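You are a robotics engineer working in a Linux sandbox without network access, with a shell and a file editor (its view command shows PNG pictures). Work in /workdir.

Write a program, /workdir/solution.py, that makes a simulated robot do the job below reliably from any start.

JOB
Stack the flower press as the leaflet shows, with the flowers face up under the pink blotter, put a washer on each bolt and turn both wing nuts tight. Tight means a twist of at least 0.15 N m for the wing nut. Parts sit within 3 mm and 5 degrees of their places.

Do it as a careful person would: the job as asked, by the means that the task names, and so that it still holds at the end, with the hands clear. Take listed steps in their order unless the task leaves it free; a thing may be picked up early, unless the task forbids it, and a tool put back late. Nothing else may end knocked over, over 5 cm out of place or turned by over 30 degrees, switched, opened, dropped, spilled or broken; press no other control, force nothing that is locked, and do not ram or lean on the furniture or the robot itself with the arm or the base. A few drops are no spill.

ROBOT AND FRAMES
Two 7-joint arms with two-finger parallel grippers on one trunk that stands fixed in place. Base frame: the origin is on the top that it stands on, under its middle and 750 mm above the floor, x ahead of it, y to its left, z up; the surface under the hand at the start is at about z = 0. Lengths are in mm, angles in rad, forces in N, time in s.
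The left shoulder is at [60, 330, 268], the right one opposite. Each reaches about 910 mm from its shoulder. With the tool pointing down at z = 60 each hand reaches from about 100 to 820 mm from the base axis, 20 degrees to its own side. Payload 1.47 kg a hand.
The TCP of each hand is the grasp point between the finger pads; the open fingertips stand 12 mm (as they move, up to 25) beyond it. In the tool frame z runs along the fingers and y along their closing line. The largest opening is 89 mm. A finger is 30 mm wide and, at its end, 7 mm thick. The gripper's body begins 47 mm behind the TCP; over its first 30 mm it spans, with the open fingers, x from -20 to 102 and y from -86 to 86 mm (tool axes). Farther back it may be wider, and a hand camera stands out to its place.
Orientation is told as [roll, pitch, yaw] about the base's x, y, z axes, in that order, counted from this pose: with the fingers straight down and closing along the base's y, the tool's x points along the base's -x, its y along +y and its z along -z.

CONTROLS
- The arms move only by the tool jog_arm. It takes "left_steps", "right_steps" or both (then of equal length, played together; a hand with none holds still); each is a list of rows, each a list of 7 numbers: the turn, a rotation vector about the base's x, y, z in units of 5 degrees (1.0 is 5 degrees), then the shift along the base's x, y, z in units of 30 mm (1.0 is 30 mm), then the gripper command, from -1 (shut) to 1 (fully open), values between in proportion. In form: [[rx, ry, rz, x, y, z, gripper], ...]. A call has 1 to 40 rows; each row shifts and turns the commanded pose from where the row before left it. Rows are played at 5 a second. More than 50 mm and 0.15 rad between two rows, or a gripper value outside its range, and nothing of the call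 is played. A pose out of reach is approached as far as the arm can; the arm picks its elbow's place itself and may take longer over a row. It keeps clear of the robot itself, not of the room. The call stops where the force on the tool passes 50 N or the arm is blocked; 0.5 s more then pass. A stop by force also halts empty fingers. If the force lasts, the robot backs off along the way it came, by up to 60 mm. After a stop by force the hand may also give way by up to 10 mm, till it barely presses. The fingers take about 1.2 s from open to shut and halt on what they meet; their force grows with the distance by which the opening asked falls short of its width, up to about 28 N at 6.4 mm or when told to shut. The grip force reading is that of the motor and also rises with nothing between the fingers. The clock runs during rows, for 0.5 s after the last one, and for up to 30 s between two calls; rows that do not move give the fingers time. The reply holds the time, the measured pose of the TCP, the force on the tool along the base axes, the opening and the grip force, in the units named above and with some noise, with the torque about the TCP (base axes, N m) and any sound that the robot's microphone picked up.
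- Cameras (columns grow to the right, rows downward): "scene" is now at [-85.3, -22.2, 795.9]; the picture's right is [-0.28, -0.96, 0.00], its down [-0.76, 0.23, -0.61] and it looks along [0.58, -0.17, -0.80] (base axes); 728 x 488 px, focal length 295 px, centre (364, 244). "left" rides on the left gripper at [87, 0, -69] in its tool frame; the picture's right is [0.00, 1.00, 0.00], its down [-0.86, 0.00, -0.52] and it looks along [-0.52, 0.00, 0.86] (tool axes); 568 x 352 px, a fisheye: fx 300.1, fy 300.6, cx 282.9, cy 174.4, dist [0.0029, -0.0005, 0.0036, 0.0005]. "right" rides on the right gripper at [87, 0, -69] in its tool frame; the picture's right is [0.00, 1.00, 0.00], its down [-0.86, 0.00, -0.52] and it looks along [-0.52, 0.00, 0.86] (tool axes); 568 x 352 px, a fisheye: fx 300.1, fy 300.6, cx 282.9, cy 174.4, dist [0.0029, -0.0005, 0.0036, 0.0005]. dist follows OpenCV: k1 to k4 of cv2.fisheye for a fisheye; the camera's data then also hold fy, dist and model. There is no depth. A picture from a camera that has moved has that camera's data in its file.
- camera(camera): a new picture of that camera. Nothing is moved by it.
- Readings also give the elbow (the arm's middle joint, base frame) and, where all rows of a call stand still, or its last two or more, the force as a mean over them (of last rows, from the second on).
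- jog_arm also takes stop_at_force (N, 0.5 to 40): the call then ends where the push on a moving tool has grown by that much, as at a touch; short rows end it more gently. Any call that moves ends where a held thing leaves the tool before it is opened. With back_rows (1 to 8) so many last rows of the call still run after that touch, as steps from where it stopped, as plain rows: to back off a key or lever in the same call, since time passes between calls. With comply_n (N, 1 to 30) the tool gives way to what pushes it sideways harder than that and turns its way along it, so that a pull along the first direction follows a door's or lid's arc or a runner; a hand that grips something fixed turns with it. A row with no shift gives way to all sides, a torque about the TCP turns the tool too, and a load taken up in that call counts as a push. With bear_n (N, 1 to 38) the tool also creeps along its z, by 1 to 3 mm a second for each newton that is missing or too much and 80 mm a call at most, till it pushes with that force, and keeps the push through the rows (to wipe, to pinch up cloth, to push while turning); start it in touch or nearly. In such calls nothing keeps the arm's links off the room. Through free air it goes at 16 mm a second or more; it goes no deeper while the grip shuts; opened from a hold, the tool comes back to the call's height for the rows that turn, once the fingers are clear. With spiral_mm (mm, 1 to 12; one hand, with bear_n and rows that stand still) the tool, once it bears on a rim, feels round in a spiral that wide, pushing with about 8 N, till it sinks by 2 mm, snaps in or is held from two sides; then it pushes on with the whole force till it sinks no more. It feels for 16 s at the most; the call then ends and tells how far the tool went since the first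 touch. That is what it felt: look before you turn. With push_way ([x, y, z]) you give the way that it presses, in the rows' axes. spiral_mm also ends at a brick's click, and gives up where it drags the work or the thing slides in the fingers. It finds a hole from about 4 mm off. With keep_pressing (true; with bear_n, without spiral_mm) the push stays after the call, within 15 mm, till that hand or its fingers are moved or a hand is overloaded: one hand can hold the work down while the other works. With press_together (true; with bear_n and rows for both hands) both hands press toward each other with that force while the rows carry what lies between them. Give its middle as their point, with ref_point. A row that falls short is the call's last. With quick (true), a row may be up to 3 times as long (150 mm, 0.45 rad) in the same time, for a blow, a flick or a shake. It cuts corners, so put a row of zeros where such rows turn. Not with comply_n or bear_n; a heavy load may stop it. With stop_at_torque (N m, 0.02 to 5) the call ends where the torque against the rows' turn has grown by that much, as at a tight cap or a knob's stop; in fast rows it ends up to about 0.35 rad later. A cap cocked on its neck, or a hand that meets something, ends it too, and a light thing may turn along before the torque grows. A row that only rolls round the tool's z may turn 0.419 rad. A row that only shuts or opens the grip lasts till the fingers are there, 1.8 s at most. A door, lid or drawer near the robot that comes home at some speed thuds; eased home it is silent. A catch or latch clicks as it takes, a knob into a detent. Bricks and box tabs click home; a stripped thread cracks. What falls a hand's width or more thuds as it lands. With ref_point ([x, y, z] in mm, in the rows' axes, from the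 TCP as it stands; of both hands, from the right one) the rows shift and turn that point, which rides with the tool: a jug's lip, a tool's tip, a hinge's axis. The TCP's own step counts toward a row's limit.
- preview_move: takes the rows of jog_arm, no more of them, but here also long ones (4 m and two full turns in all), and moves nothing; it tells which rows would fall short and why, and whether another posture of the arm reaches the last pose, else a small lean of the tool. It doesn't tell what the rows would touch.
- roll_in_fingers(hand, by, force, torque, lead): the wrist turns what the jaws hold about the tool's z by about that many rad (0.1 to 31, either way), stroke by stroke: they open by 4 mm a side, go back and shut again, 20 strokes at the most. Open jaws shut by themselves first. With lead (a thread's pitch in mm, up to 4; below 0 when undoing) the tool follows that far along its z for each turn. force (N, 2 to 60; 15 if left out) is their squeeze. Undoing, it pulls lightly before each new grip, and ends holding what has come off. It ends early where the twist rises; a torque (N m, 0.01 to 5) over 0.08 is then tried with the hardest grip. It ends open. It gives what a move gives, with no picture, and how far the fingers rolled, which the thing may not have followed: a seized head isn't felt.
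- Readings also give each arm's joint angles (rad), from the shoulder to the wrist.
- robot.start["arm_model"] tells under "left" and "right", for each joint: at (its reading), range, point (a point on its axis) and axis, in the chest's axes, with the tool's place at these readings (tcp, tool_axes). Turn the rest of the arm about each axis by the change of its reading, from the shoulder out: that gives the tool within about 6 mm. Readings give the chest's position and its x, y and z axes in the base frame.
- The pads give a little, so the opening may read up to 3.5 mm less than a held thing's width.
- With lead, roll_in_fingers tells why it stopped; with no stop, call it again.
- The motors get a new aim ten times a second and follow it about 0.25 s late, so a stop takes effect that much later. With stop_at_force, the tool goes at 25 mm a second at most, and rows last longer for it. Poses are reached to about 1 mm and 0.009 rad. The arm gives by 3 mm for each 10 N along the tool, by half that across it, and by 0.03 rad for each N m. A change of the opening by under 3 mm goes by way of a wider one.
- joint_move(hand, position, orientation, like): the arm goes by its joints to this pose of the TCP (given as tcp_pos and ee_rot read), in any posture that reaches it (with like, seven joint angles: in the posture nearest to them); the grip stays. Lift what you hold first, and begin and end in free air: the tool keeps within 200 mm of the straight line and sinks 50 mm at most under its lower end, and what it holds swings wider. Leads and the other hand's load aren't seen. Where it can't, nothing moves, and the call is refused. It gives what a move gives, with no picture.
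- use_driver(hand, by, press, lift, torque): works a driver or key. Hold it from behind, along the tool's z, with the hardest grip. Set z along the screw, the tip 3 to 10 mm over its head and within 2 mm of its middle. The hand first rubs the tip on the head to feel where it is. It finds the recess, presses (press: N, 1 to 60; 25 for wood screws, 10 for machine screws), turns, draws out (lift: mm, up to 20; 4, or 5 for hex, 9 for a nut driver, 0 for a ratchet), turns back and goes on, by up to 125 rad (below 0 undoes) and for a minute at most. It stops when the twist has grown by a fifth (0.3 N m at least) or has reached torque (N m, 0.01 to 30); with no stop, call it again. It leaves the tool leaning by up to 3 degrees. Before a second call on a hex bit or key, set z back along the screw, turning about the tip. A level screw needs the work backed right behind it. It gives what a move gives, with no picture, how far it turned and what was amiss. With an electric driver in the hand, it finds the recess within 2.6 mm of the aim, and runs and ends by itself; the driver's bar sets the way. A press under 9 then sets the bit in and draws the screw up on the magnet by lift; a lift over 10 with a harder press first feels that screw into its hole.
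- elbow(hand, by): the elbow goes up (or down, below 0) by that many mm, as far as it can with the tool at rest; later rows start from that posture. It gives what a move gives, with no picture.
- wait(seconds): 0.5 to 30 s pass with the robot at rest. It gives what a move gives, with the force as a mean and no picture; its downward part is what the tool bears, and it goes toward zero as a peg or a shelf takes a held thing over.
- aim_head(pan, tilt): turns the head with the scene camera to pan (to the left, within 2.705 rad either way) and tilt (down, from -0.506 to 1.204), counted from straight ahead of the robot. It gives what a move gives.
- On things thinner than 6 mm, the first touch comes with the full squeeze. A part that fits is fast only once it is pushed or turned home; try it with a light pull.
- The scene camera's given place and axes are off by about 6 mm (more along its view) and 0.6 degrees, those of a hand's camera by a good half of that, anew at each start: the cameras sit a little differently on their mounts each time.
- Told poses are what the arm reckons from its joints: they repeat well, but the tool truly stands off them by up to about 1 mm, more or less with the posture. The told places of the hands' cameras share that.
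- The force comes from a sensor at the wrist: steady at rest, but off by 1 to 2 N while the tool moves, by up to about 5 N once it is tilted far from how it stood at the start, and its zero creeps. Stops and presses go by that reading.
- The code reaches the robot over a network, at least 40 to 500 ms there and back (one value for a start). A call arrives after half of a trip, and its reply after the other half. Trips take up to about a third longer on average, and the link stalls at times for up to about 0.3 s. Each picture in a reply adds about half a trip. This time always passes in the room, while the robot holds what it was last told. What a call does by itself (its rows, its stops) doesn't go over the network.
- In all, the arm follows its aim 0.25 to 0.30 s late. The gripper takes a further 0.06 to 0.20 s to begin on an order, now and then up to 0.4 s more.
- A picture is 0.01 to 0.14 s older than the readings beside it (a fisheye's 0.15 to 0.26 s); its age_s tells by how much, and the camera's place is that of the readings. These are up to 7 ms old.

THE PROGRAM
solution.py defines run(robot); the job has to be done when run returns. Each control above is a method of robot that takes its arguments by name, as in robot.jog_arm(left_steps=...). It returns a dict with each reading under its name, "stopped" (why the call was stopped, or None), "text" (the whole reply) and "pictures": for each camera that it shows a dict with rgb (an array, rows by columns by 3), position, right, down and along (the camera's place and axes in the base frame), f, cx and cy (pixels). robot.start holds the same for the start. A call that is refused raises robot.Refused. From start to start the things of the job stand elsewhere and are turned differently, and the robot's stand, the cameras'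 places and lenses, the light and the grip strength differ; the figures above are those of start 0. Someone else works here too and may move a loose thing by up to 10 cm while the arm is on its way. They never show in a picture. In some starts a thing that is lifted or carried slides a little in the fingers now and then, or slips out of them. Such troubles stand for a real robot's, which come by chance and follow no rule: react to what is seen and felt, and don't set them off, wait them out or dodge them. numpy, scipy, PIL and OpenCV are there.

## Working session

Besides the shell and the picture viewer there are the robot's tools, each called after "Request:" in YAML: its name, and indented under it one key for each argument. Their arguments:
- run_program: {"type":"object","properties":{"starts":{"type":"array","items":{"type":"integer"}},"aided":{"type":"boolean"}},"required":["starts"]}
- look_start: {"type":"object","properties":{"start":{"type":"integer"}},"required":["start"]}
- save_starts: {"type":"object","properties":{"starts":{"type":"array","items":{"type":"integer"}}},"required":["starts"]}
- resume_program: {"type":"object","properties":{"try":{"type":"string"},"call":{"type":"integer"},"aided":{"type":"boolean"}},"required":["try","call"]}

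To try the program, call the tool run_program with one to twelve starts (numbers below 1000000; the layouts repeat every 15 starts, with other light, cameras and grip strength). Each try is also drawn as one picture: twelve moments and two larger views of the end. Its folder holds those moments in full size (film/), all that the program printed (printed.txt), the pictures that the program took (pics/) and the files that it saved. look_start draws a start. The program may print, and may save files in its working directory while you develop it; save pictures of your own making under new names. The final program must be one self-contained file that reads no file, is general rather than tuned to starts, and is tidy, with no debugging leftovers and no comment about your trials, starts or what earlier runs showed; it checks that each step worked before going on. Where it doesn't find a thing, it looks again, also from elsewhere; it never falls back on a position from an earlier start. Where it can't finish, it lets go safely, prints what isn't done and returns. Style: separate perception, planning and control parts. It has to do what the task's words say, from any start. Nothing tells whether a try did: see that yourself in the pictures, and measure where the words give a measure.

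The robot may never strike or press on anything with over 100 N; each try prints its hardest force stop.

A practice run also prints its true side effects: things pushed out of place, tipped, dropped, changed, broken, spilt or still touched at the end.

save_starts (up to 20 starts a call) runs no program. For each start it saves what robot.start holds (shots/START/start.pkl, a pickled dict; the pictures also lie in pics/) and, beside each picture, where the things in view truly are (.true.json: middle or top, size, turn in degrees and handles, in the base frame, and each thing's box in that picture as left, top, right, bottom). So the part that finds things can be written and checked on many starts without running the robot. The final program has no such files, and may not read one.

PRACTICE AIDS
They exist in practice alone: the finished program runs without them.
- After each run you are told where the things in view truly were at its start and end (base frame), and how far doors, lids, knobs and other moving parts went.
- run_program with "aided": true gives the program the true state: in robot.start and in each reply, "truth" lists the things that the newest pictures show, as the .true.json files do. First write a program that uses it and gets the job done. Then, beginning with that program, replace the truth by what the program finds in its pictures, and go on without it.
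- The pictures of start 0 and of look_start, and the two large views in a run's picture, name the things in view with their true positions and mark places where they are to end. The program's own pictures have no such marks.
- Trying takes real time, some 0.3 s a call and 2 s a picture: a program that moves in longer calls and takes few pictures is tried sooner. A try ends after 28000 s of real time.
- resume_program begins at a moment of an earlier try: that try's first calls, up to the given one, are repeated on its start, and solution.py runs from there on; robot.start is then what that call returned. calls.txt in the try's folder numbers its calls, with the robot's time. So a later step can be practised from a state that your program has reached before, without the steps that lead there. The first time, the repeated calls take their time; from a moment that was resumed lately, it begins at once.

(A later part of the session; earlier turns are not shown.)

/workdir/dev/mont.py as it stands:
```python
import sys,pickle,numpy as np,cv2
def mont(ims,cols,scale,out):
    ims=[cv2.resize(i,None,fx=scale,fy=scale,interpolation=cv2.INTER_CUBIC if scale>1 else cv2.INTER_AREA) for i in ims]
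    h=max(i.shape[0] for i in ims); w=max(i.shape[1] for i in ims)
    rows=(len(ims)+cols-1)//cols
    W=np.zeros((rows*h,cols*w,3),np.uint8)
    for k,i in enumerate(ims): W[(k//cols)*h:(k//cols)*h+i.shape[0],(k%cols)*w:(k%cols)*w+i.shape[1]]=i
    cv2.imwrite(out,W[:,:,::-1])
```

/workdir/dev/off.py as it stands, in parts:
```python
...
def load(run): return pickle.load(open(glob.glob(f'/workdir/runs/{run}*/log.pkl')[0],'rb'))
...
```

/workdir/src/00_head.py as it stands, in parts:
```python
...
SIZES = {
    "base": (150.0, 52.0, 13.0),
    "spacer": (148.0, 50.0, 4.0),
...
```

Request:
run_program:
  starts: [0,5]
  aided: true

```text
start 0: the program ran to its end; ended at 271 s after 205 calls; force stops 0; side effects: none; picture: runs/007_start0/film.png
truly, at the start (base frame, mm): flower press base middle [344.0, 52.0, 35.0], turned -76.0 degrees; corrugated spacer middle [534.0, -170.0, 18.0], turned 89.0 degrees; flower blotter middle [367.0, 222.0, 18.0], turned 89.0 degrees; plain blotter middle [453.0, 221.0, 18.0], turned 89.0 degrees; corrugated spacer middle [362.0, -168.0, 18.0], turned 89.0 degrees; flower press top middle [448.0, -169.0, 21.0], turned 89.0 degrees; thick washer middle [520.0, -25.0, 17.0], turned 89.0 degrees; thick washer middle [521.0, 75.0, 17.0], turned 89.0 degrees; wing nut middle [554.0, 236.0, 17.0], turned -30.0 degrees; wing nut middle [630.0, 97.0, 9.0], turned 175.0 degrees; pressing board middle [450.0, 26.0, 9.0], turned 89.0 degrees; press leaflet middle [175.0, 60.0, 133.0], turned 90.0 degrees
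truly, at the end (base frame, mm): flower press base middle [435.0, 27.0, 35.0], turned -91.0 degrees; corrugated spacer middle [434.0, 27.0, 24.0], turned 88.0 degrees; flower blotter middle [434.0, 27.0, 28.0], turned 88.0 degrees; plain blotter middle [435.0, 28.0, 32.0], turned 89.0 degrees; flower press top middle [435.0, 27.0, 42.0], turned 88.0 degrees; thick washer middle [433.0, -35.0, 49.0], turned 88.0 degrees; thick washer middle [436.0, 89.0, 49.0], turned 90.0 degrees; wing nut middle [554.0, 236.0, 17.0], turned -30.0 degrees; wing nut middle [630.0, 97.0, 9.0], turned 175.0 degrees; white divider middle [245.0, -680.0, 29.0], turned 180.0 degrees; slotted stand middle [245.0, -680.0, 10.0], turned 90.0 degrees; pressing board middle [450.0, 26.0, 9.0], turned 89.0 degrees; press leaflet middle [175.0, 60.0, 133.0], turned 90.0 degrees
 0.0 -90.99) w30.1 g0 F[0.3, 0.1, -0.4] Tz0.00   
   . 243 r n12 (430.20 -398.80 220.20 | -0.1 0.0 -89.78) w30.1 g0 F[0.1, 0.1, -0.3] Tz0.00   
===== washer
   . 246 l n15 (521.00 75.00 60.40 | -0.3 0.0 89.21) w30.1 g0 F[-0.2, -0.2, -0.1] Tz0.00   
   pic 43 left ['pick', 'run']
pick washer (520.81 75.57 15.00 | 0.0 -0.0 88.81) 1.0
   . 247 l n2 (521.30 75.90 47.70 | -0.3 0.1 89.21) w30.1 g0 F[-0.2, -0.5, -0.2] Tz0.00   
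   . 248 l n1 (520.90 74.90 47.40 | -0.3 0.1 88.69) w30.1 g0 F[0.0, -0.3, -0.1] Tz0.00   
   . 249 l n1 (520.30 76.10 47.60 | -0.4 0.1 88.69) w30.1 g0 F[0.0, 0.1, -0.2] Tz0.00   
   . 250 l n4 (520.60 76.00 35.50 | -0.3 0.1 88.69) w30.1 g0 F[-0.3, 0.1, -0.4] Tz0.01 {'stop_at_force': 6}  
   . 252 l n2 (520.60 76.00 35.50 | -0.3 0.1 88.69) w17.9 g15 F[-0.3, 0.0, -0.3] Tz0.01   
   . 253 l n4 (520.40 76.20 43.00 | -0.3 0.1 88.69) w17.9 g14 F[-0.1, -0.3, 0.2] Tz-0.01   
   . 255 l n5 (520.60 76.00 93.30 | 0.0 0.0 88.69) w17.9 g15 F[-0.5, 0.1, -0.6] Tz0.00   
   . 257 l n6 (411.80 140.90 90.70 | -0.1 0.0 89.09) w17.9 g15 F[-0.2, -0.3, -0.6] Tz0.01   
   pic 44 left ['bolts', 'run']
inhand (-0.68 0.34 -20.11 | 0.0 -0.5 -0.00) 1.0
   . 258 l n4 (462.20 140.20 90.40 | -0.2 0.0 89.09) w17.9 g15 F[-0.1, -0.3, -0.6] Tz0.00   
   pic 45 left ['bolts', 'run']
inhand (-0.94 0.58 -20.11 | 0.1 -0.3 0.00) 1.0
bolts (434.54 27.47 8.00 | 0.0 0.0 88.79) 0.7 46.0
   . 260 l n5 (436.50 90.90 85.60 | -0.1 0.0 89.09) w17.9 g15 F[-0.4, -0.2, -0.3] Tz0.00   
   . 261 l n1 (436.50 90.70 84.40 | -0.1 0.0 88.64) w17.9 g15 F[-0.3, -0.5, -0.1] Tz0.00   
hover part (435.94 89.78 64.29 | -0.1 0.0 88.64) want (435.85 89.46 64.50 | 0.0 0.0 88.79)
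   pic 46 left ['run', '<module>']
   . 263 l n8 (436.80 90.60 76.30 | -0.1 0.0 88.64) w17.9 g15 F[-0.2, -0.3, -0.4] Tz0.01 {'stop_at_force': 2.5}  
hit False (436.24 89.68 56.19 | -0.1 0.0 88.64)
   . 264 l n2 (436.90 90.90 73.90 | -0.1 0.0 88.64) w17.9 g15 F[-0.2, -0.5, -0.3] Tz0.01 {'stop_at_force': 4}  
hit3 False (436.34 89.98 53.79 | -0.1 0.0 88.64)
   . 265 l n2 (437.00 90.80 73.80 | -0.2 -0.0 88.64) w30.1 g0 F[-0.2, 0.0, -0.4] Tz0.00   
   . 267 l n4 (436.50 90.50 128.60 | -0.2 -0.0 88.64) w30.1 g0 F[-0.5, -0.3, -0.2] Tz0.00   
   pic 47 left ['run', '<module>']
placed (436.00 89.66 45.66 | -0.0 0.3 88.79) 0.6702127659574468 expected z 46.0
   . 268 l n2 (436.30 90.60 150.50 | -0.2 -0.0 88.64) w30.1 g0 F[0.1, -0.1, -0.3] Tz0.00   
   . 271 l n11 (430.80 400.50 220.50 | 0.0 0.1 90.07) w30.1 g0 F[-0.2, -0.2, -0.6] Tz0.00

start 5: the program ran to its end; ended at 280 s after 205 calls; force stops 0; side effects: none; picture: runs/007_start5/film.png
truly, at the start (base frame, mm): flower press base middle [349.0, -12.0, 35.0], turned -76.0 degrees; corrugated spacer middle [536.0, -235.0, 18.0], turned 90.0 degrees; flower blotter middle [364.0, 155.0, 18.0], turned 90.0 degrees; plain blotter middle [450.0, 155.0, 18.0], turned 90.0 degrees; corrugated spacer middle [364.0, -235.0, 18.0], turned 90.0 degrees; flower press top middle [450.0, -235.0, 21.0], turned 90.0 degrees; thick washer middle [520.0, -90.0, 17.0], turned 90.0 degrees; thick washer middle [520.0, 10.0, 17.0], turned 90.0 degrees; wing nut middle [564.0, -51.0, 17.0], turned 122.0 degrees; wing nut middle [623.0, -137.0, 9.0], turned 140.0 degrees; press leaflet middle [184.0, -4.0, 133.0], turned 88.0 degrees; pressing board middle [450.0, -40.0, 9.0], turned 90.0 degrees
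truly, at the end (base frame, mm): flower press base middle [434.0, -41.0, 35.0], turned -90.0 degrees; plain blotter middle [433.0, -40.0, 32.0], turned 90.0 degrees; flower press top middle [434.0, -41.0, 42.0], turned 90.0 degrees; thick washer middle [433.0, -103.0, 49.0], turned 89.0 degrees; thick washer middle [434.0, 21.0, 49.0], turned 90.0 degrees; wing nut middle [564.0, -51.0, 17.0], turned 122.0 degrees; wing nut middle [623.0, -137.0, 9.0], turned 140.0 degrees; pressing board middle [450.0, -40.0, 9.0], turned 90.0 degrees
  
   . 249 r n10 (429.50 -400.70 219.60 | 0.2 -0.1 -89.90) w29.9 g0 F[0.1, 0.4, 0.6] Tz0.00   
===== washer
   . 253 l n16 (520.20 11.60 58.90 | 0.5 0.1 90.13) w29.9 g0 F[0.0, 0.2, 0.1] Tz-0.01   
   pic 45 left ['pick', 'run']
pick washer (520.54 11.49 15.00 | 0.0 -0.0 89.77) 1.0
   . 254 l n2 (519.90 13.90 45.70 | 0.6 0.1 90.13) w29.9 g0 F[0.1, 0.3, -0.2] Tz0.00   
   . 255 l n1 (520.90 11.70 47.10 | 0.5 0.1 89.61) w29.9 g0 F[0.2, 0.6, -0.1] Tz0.00   
   . 257 l n4 (521.40 11.70 34.30 | 0.6 0.0 89.61) w29.9 g0 F[-0.1, 0.1, 0.0] Tz0.01 {'stop_at_force': 6}  
   . 259 l n2 (521.50 11.50 34.40 | 0.5 0.1 89.61) w18.0 g12 F[0.2, 0.3, -0.1] Tz0.00   
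   . 260 l n4 (521.40 11.60 42.90 | 0.6 0.1 89.61) w18.0 g11 F[0.1, 0.5, -0.2] Tz0.00   
   . 262 l n5 (521.40 11.70 93.30 | 0.6 0.1 89.61) w18.0 g12 F[0.3, 0.2, -0.2] Tz0.00   
   . 264 l n6 (409.40 73.00 88.80 | 0.6 0.1 89.61) w18.0 g12 F[0.2, 0.5, -0.4] Tz0.00   
   pic 46 left ['bolts', 'run']
inhand (0.72 -0.43 -20.07 | -0.5 -0.4 0.00) 0.94
   . 265 l n4 (460.10 73.40 88.80 | 0.6 0.1 89.61) w18.0 g12 F[-0.2, 0.3, -0.3] Tz0.01   
   pic 47 left ['bolts', 'run']
inhand (0.25 -0.42 -20.06 | -0.5 -0.8 0.01) 1.0
bolts (434.57 -39.59 8.00 | -0.0 0.0 89.62) 0.72 46.0
   . 267 l n5 (434.20 24.00 83.50 | 0.6 0.1 89.61) w18.0 g11 F[-0.1, 0.5, -0.1] Tz-0.01   
   . 268 l n1 (435.10 22.80 84.60 | 0.5 0.1 89.61) w18.0 g12 F[-0.2, 0.3, -0.2] Tz-0.01   
   . 269 l n1 (434.80 21.70 84.30 | 0.6 0.1 89.61) w18.0 g12 F[0.1, 0.6, -0.1] Tz0.00   
   . 270 l n1 (434.80 21.70 84.30 | 0.6 0.1 89.61) w18.0 g12 F[0.1, 0.5, -0.3] Tz0.00   
hover part (435.02 21.91 64.23 | 0.6 0.1 89.61) want (434.98 22.41 64.50 | 0.0 0.0 89.62)
   pic 48 left ['run', '<module>']
   . 272 l n8 (434.30 22.50 76.40 | 0.6 0.1 89.61) w18.0 g12 F[0.1, 0.6, -0.2] Tz0.00 {'stop_at_force': 2.5}  
hit False (434.52 22.71 56.33 | 0.6 0.1 89.61)
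   . 273 l n2 (434.30 22.70 73.30 | 0.6 0.1 89.61) w18.0 g12 F[0.2, 0.5, -0.1] Tz0.00 {'stop_at_force': 4}  
hit3 False (434.52 22.91 53.23 | 0.6 0.1 89.61)
   . 274 l n2 (434.20 22.80 73.20 | 0.6 0.1 89.61) w29.9 g0 F[0.2, 0.3, 0.0] Tz-0.01   
   . 276 l n4 (434.70 22.90 128.10 | 0.5 0.1 89.61) w29.9 g0 F[0.0, 0.4, -0.1] Tz-0.01   
   pic 49 left ['run', '<module>']
placed (434.69 22.22 46.38 | 0.0 0.3 89.62) 0.7553191489361702 expected z 46.0
   . 277 l n2 (434.00 23.30 148.50 | 0.6 0.1 89.61) w29.9 g0 F[0.1, 0.2, -0.1] Tz0.00   
   . 280 l n13 (429.20 401.90 218.80 | 0.4 0.3 90.01) w29.9 g0 F[0.0, 0.1, -0.2] Tz0.00
```

```bash
cd /workdir; ls runs; for r in runs/007* runs/008*; do grep -E '^(mount|=====|inhand|hit |hit2|placed|bolts)|held thing' $r/printed.txt | cut -c1-150; done
```

```text
002_start1
003_start0
004_start0
005_start0
006_start0
007_start0
007_start5
mount left (-0.27 5.03 -5.73 | -0.1 0.1 -0.12) (452.92 220.61 16.00 | 0.0 0.0 89.39) 0.19767224027204205
mount right (-2.66 -1.51 -2.45 | -0.1 -0.3 0.07) (447.71 -168.42 16.00 | 0.0 0.0 89.24) 0.16143032253940093
inhand (-0.87 0.28 -24.35 | 0.1 -0.1 0.24) 0.84
===== spacer
inhand (0.40 -0.18 -17.32 | 0.3 -0.2 0.01) 0.81
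inhand (0.34 0.31 -17.03 | 0.0 -0.3 0.11) 0.83
bolts (434.58 28.43 8.00 | 0.0 -0.0 88.84) 0.93 94.0
hit False (434.41 28.37 56.77 | 0.0 0.1 -91.28)
placed (434.22 29.05 22.84 | 0.1 0.1 -91.30) 0.8781094527363185 expected z 21
===== flower blotter
inhand (-0.10 0.70 -16.68 | 0.2 -0.2 0.20) 0.95
inhand (-0.48 0.36 -16.76 | 0.1 -0.2 0.11) 0.91
bolts (433.68 27.85 8.00 | -0.0 -0.0 88.98) 0.81 86.0
hit False (433.76 27.49 56.34 | -0.0 -0.0 88.80)
placed (433.74 26.48 25.97 | -0.1 0.0 88.73) 0.8905472636815921 expected z 25.0
===== pink blotter
inhand (-0.30 0.47 -16.57 | 0.3 -0.1 0.11) 0.95
inhand (0.06 0.57 -16.42 | 0.2 -0.1 0.14) 0.99
bolts (434.20 27.87 8.00 | 0.0 0.0 88.81) 0.88 78.0
hit False (434.21 28.10 55.98 | -0.0 0.1 88.72)
placed (433.98 27.48 29.98 | 0.1 -0.1 88.94) 0.9353233830845773 expected z 29.0
===== spacer
inhand (-0.11 -0.08 -17.62 | -0.1 -0.2 -0.07) 0.88
inhand (-0.16 0.06 -17.62 | -0.5 -0.3 0.00) 0.85
bolts (434.67 28.57 8.00 | 0.0 0.0 88.88) 0.86 70.0
hit False (434.62 28.16 56.38 | -0.0 -0.3 -90.87)
placed (434.50 28.67 33.63 | -0.0 -0.5 -91.29) 0.8543209876543211 expected z 33.0
===== top
inhand (0.46 -0.09 -18.11 | -0.7 -0.0 0.03) 0.79
inhand (-0.11 0.23 -17.88 | -0.2 -0.2 0.02) 0.73
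bolts (434.68 28.52 8.00 | 0.0 0.0 88.90) 0.81 62.0
hit False (435.20 28.57 56.32 | -0.3 -0.3 -91.37)
placed (434.43 28.18 37.69 | -0.0 -0.3 -91.65) 0.900497512437811 expected z 37.0
===== washer
inhand (-1.03 0.35 -20.11 | 0.2 -0.8 -0.00) 0.98
inhand (-1.05 -0.37 -20.12 | 0.2 -1.0 -0.00) 1.0
bolts (434.53 27.97 8.00 | 0.0 0.0 88.81) 0.78 46.0
hit False (433.44 -33.84 55.98 | 0.0 0.0 -90.99)
placed (432.86 -33.21 47.70 | 0.1 -0.7 -91.19) 0.9468085106382979 expected z 46.0
===== washer
inhand (-0.68 0.34 -20.11 | 0.0 -0.5 -0.00) 1.0
inhand (-0.94 0.58 -20.11 | 0.1 -0.3 0.00) 1.0
bolts (434.54 27.47 8.00 | 0.0 0.0 88.79) 0.7 46.0
hit False (436.24 89.68 56.19 | -0.1 0.0 88.64)
placed (436.00 89.66 45.66 | -0.0 0.3 88.79) 0.6702127659574468 expected z 46.0
mount left (1.37 1.31 -6.33 | -0.1 0.1 -0.03) (450.64 155.88 16.00 | 0.0 0.0 90.08) 0.173276341357603
mount right (-0.45 -1.43 -4.17 | 0.1 0.8 0.01) (450.73 -235.25 16.00 | 0.0 0.0 90.21) 0.19909026024944568
inhand (-0.43 -0.56 -23.89 | -0.3 -0.0 0.15) 0.89
===== spacer
inhand (0.99 0.33 -17.32 | 0.0 -0.5 -0.26) 0.83
inhand (0.81 0.26 -17.88 | 0.0 -0.4 -0.18) 0.89
bolts (434.59 -40.59 8.00 | 0.0 -0.0 89.86) 0.91 94.0
hit False (434.42 -41.26 55.71 | -0.1 0.4 -90.20)
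placed (434.87 -40.12 22.79 | 0.1 0.4 -90.16) 0.8905472636815921 expected z 21
===== flower blotter
inhand (-0.43 -0.27 -16.58 | -0.3 -0.4 -0.13) 0.96
inhand (-0.40 -0.41 -16.66 | -0.4 -0.4 -0.15) 0.94
bolts (434.66 -39.28 8.00 | 0.0 0.0 89.58) 0.91 86.0
hit False (434.55 -39.08 56.84 | 0.5 0.3 89.85)
placed (435.06 -39.13 26.23 | -0.1 -0.4 90.12) 0.920398009950249 expected z 25.0
===== pink blotter
inhand (-0.32 -0.28 -17.43 | -0.2 -0.5 -0.05) 0.95
inhand (-0.38 -0.36 -17.43 | 0.2 -0.5 -0.00) 0.93
bolts (434.50 -39.39 8.00 | 0.0 0.0 89.48) 0.82 78.0
hit False (434.43 -39.69 56.87 | 0.6 0.2 89.60)
placed (434.13 -39.41 29.87 | -0.1 -0.5 89.94) 0.9378109452736322 expected z 29.0
===== spacer
inhand (0.32 0.28 -17.34 | -0.2 -0.4 0.12) 0.91
inhand (0.28 0.43 -17.70 | -0.1 -0.3 0.10) 0.86
bolts (434.70 -40.61 8.00 | 0.0 0.0 89.87) 0.79 70.0
hit False (434.58 -40.65 55.90 | 0.1 0.1 -89.91)
placed (434.73 -40.18 33.84 | -0.4 0.4 -89.97) 0.8980099502487562 expected z 33.0
===== top
inhand (-0.08 0.32 -17.32 | 0.3 0.1 0.05) 0.79
inhand (-0.05 0.40 -17.51 | 0.1 0.1 0.04) 0.81
bolts (434.67 -40.49 8.00 | -0.0 0.0 89.98) 0.87 62.0
hit True (435.07 -41.02 60.49 | -0.0 0.2 -89.86)
hit2 False (435.17 -40.92 55.99 | -0.0 0.2 -89.86)
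placed (435.07 -40.69 36.94 | -0.2 -0.2 -89.54) 0.8706467661691542 expected z 37.0
===== washer
inhand (0.06 0.31 -20.11 | -0.1 -0.2 0.00) 1.0
inhand (0.31 0.32 -20.11 | -0.3 -0.2 0.00) 1.0
bolts (434.33 -40.86 8.00 | -0.0 0.0 89.77) 0.91 46.0
hit False (433.68 -102.87 56.49 | -0.1 0.1 -89.90)
placed (434.17 -102.90 46.65 | 0.2 -0.6 -90.23) 0.9202127659574468 expected z 46.0
===== washer
inhand (0.72 -0.43 -20.07 | -0.5 -0.4 0.00) 0.94
inhand (0.25 -0.42 -20.06 | -0.5 -0.8 0.01) 1.0
bolts (434.57 -39.59 8.00 | -0.0 0.0 89.62) 0.72 46.0
hit False (434.52 22.71 56.33 | 0.6 0.1 89.61)
placed (434.69 22.22 46.38 | 0.0 0.3 89.62) 0.7553191489361702 expected z 46.0grep: runs/008*/printed.txt: No such file or directory
```

```bash
cd /workdir; sed -i 's/"base": (150.0, 52.0, 13.0)/"base": (150.0, 52.0, 14.0)/' src/00_head.py
cat > dev/t3.py <<'EOF'
exec(open('/workdir/dev/off.py').read())
from PIL import Image
def ymap(im):
    im=cv2.GaussianBlur(im.astype(np.float32),(0,0),0.7)
    return np.log((im[...,0]+im[...,1])/2+6)-np.log(im[...,2]+6)
L=load('004'); L5=load('007_start5'); L0=load('007_start0')
ims=[L[i][2]['rgb'] for i in (1,13,18)]+[L5[i]['pic']['rgb'] for i in (12,40)]+[np.array(Image.open(f'/workdir/shots/{s}/pics/000_left.png'))[...,:3] for s in (3,6,8,13)]
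out=[]
for im in ims:
    y=ymap(im); out+=[im,cv2.applyColorMap(np.clip(y/2*255,0,255).astype(np.uint8),cv2.COLORMAP_TURBO)[...,::-1]]
mont(out,4,.85,'/workdir/pics/m0.png')
EOF
python3 dev/t3.py
```

```text
(no output)
```

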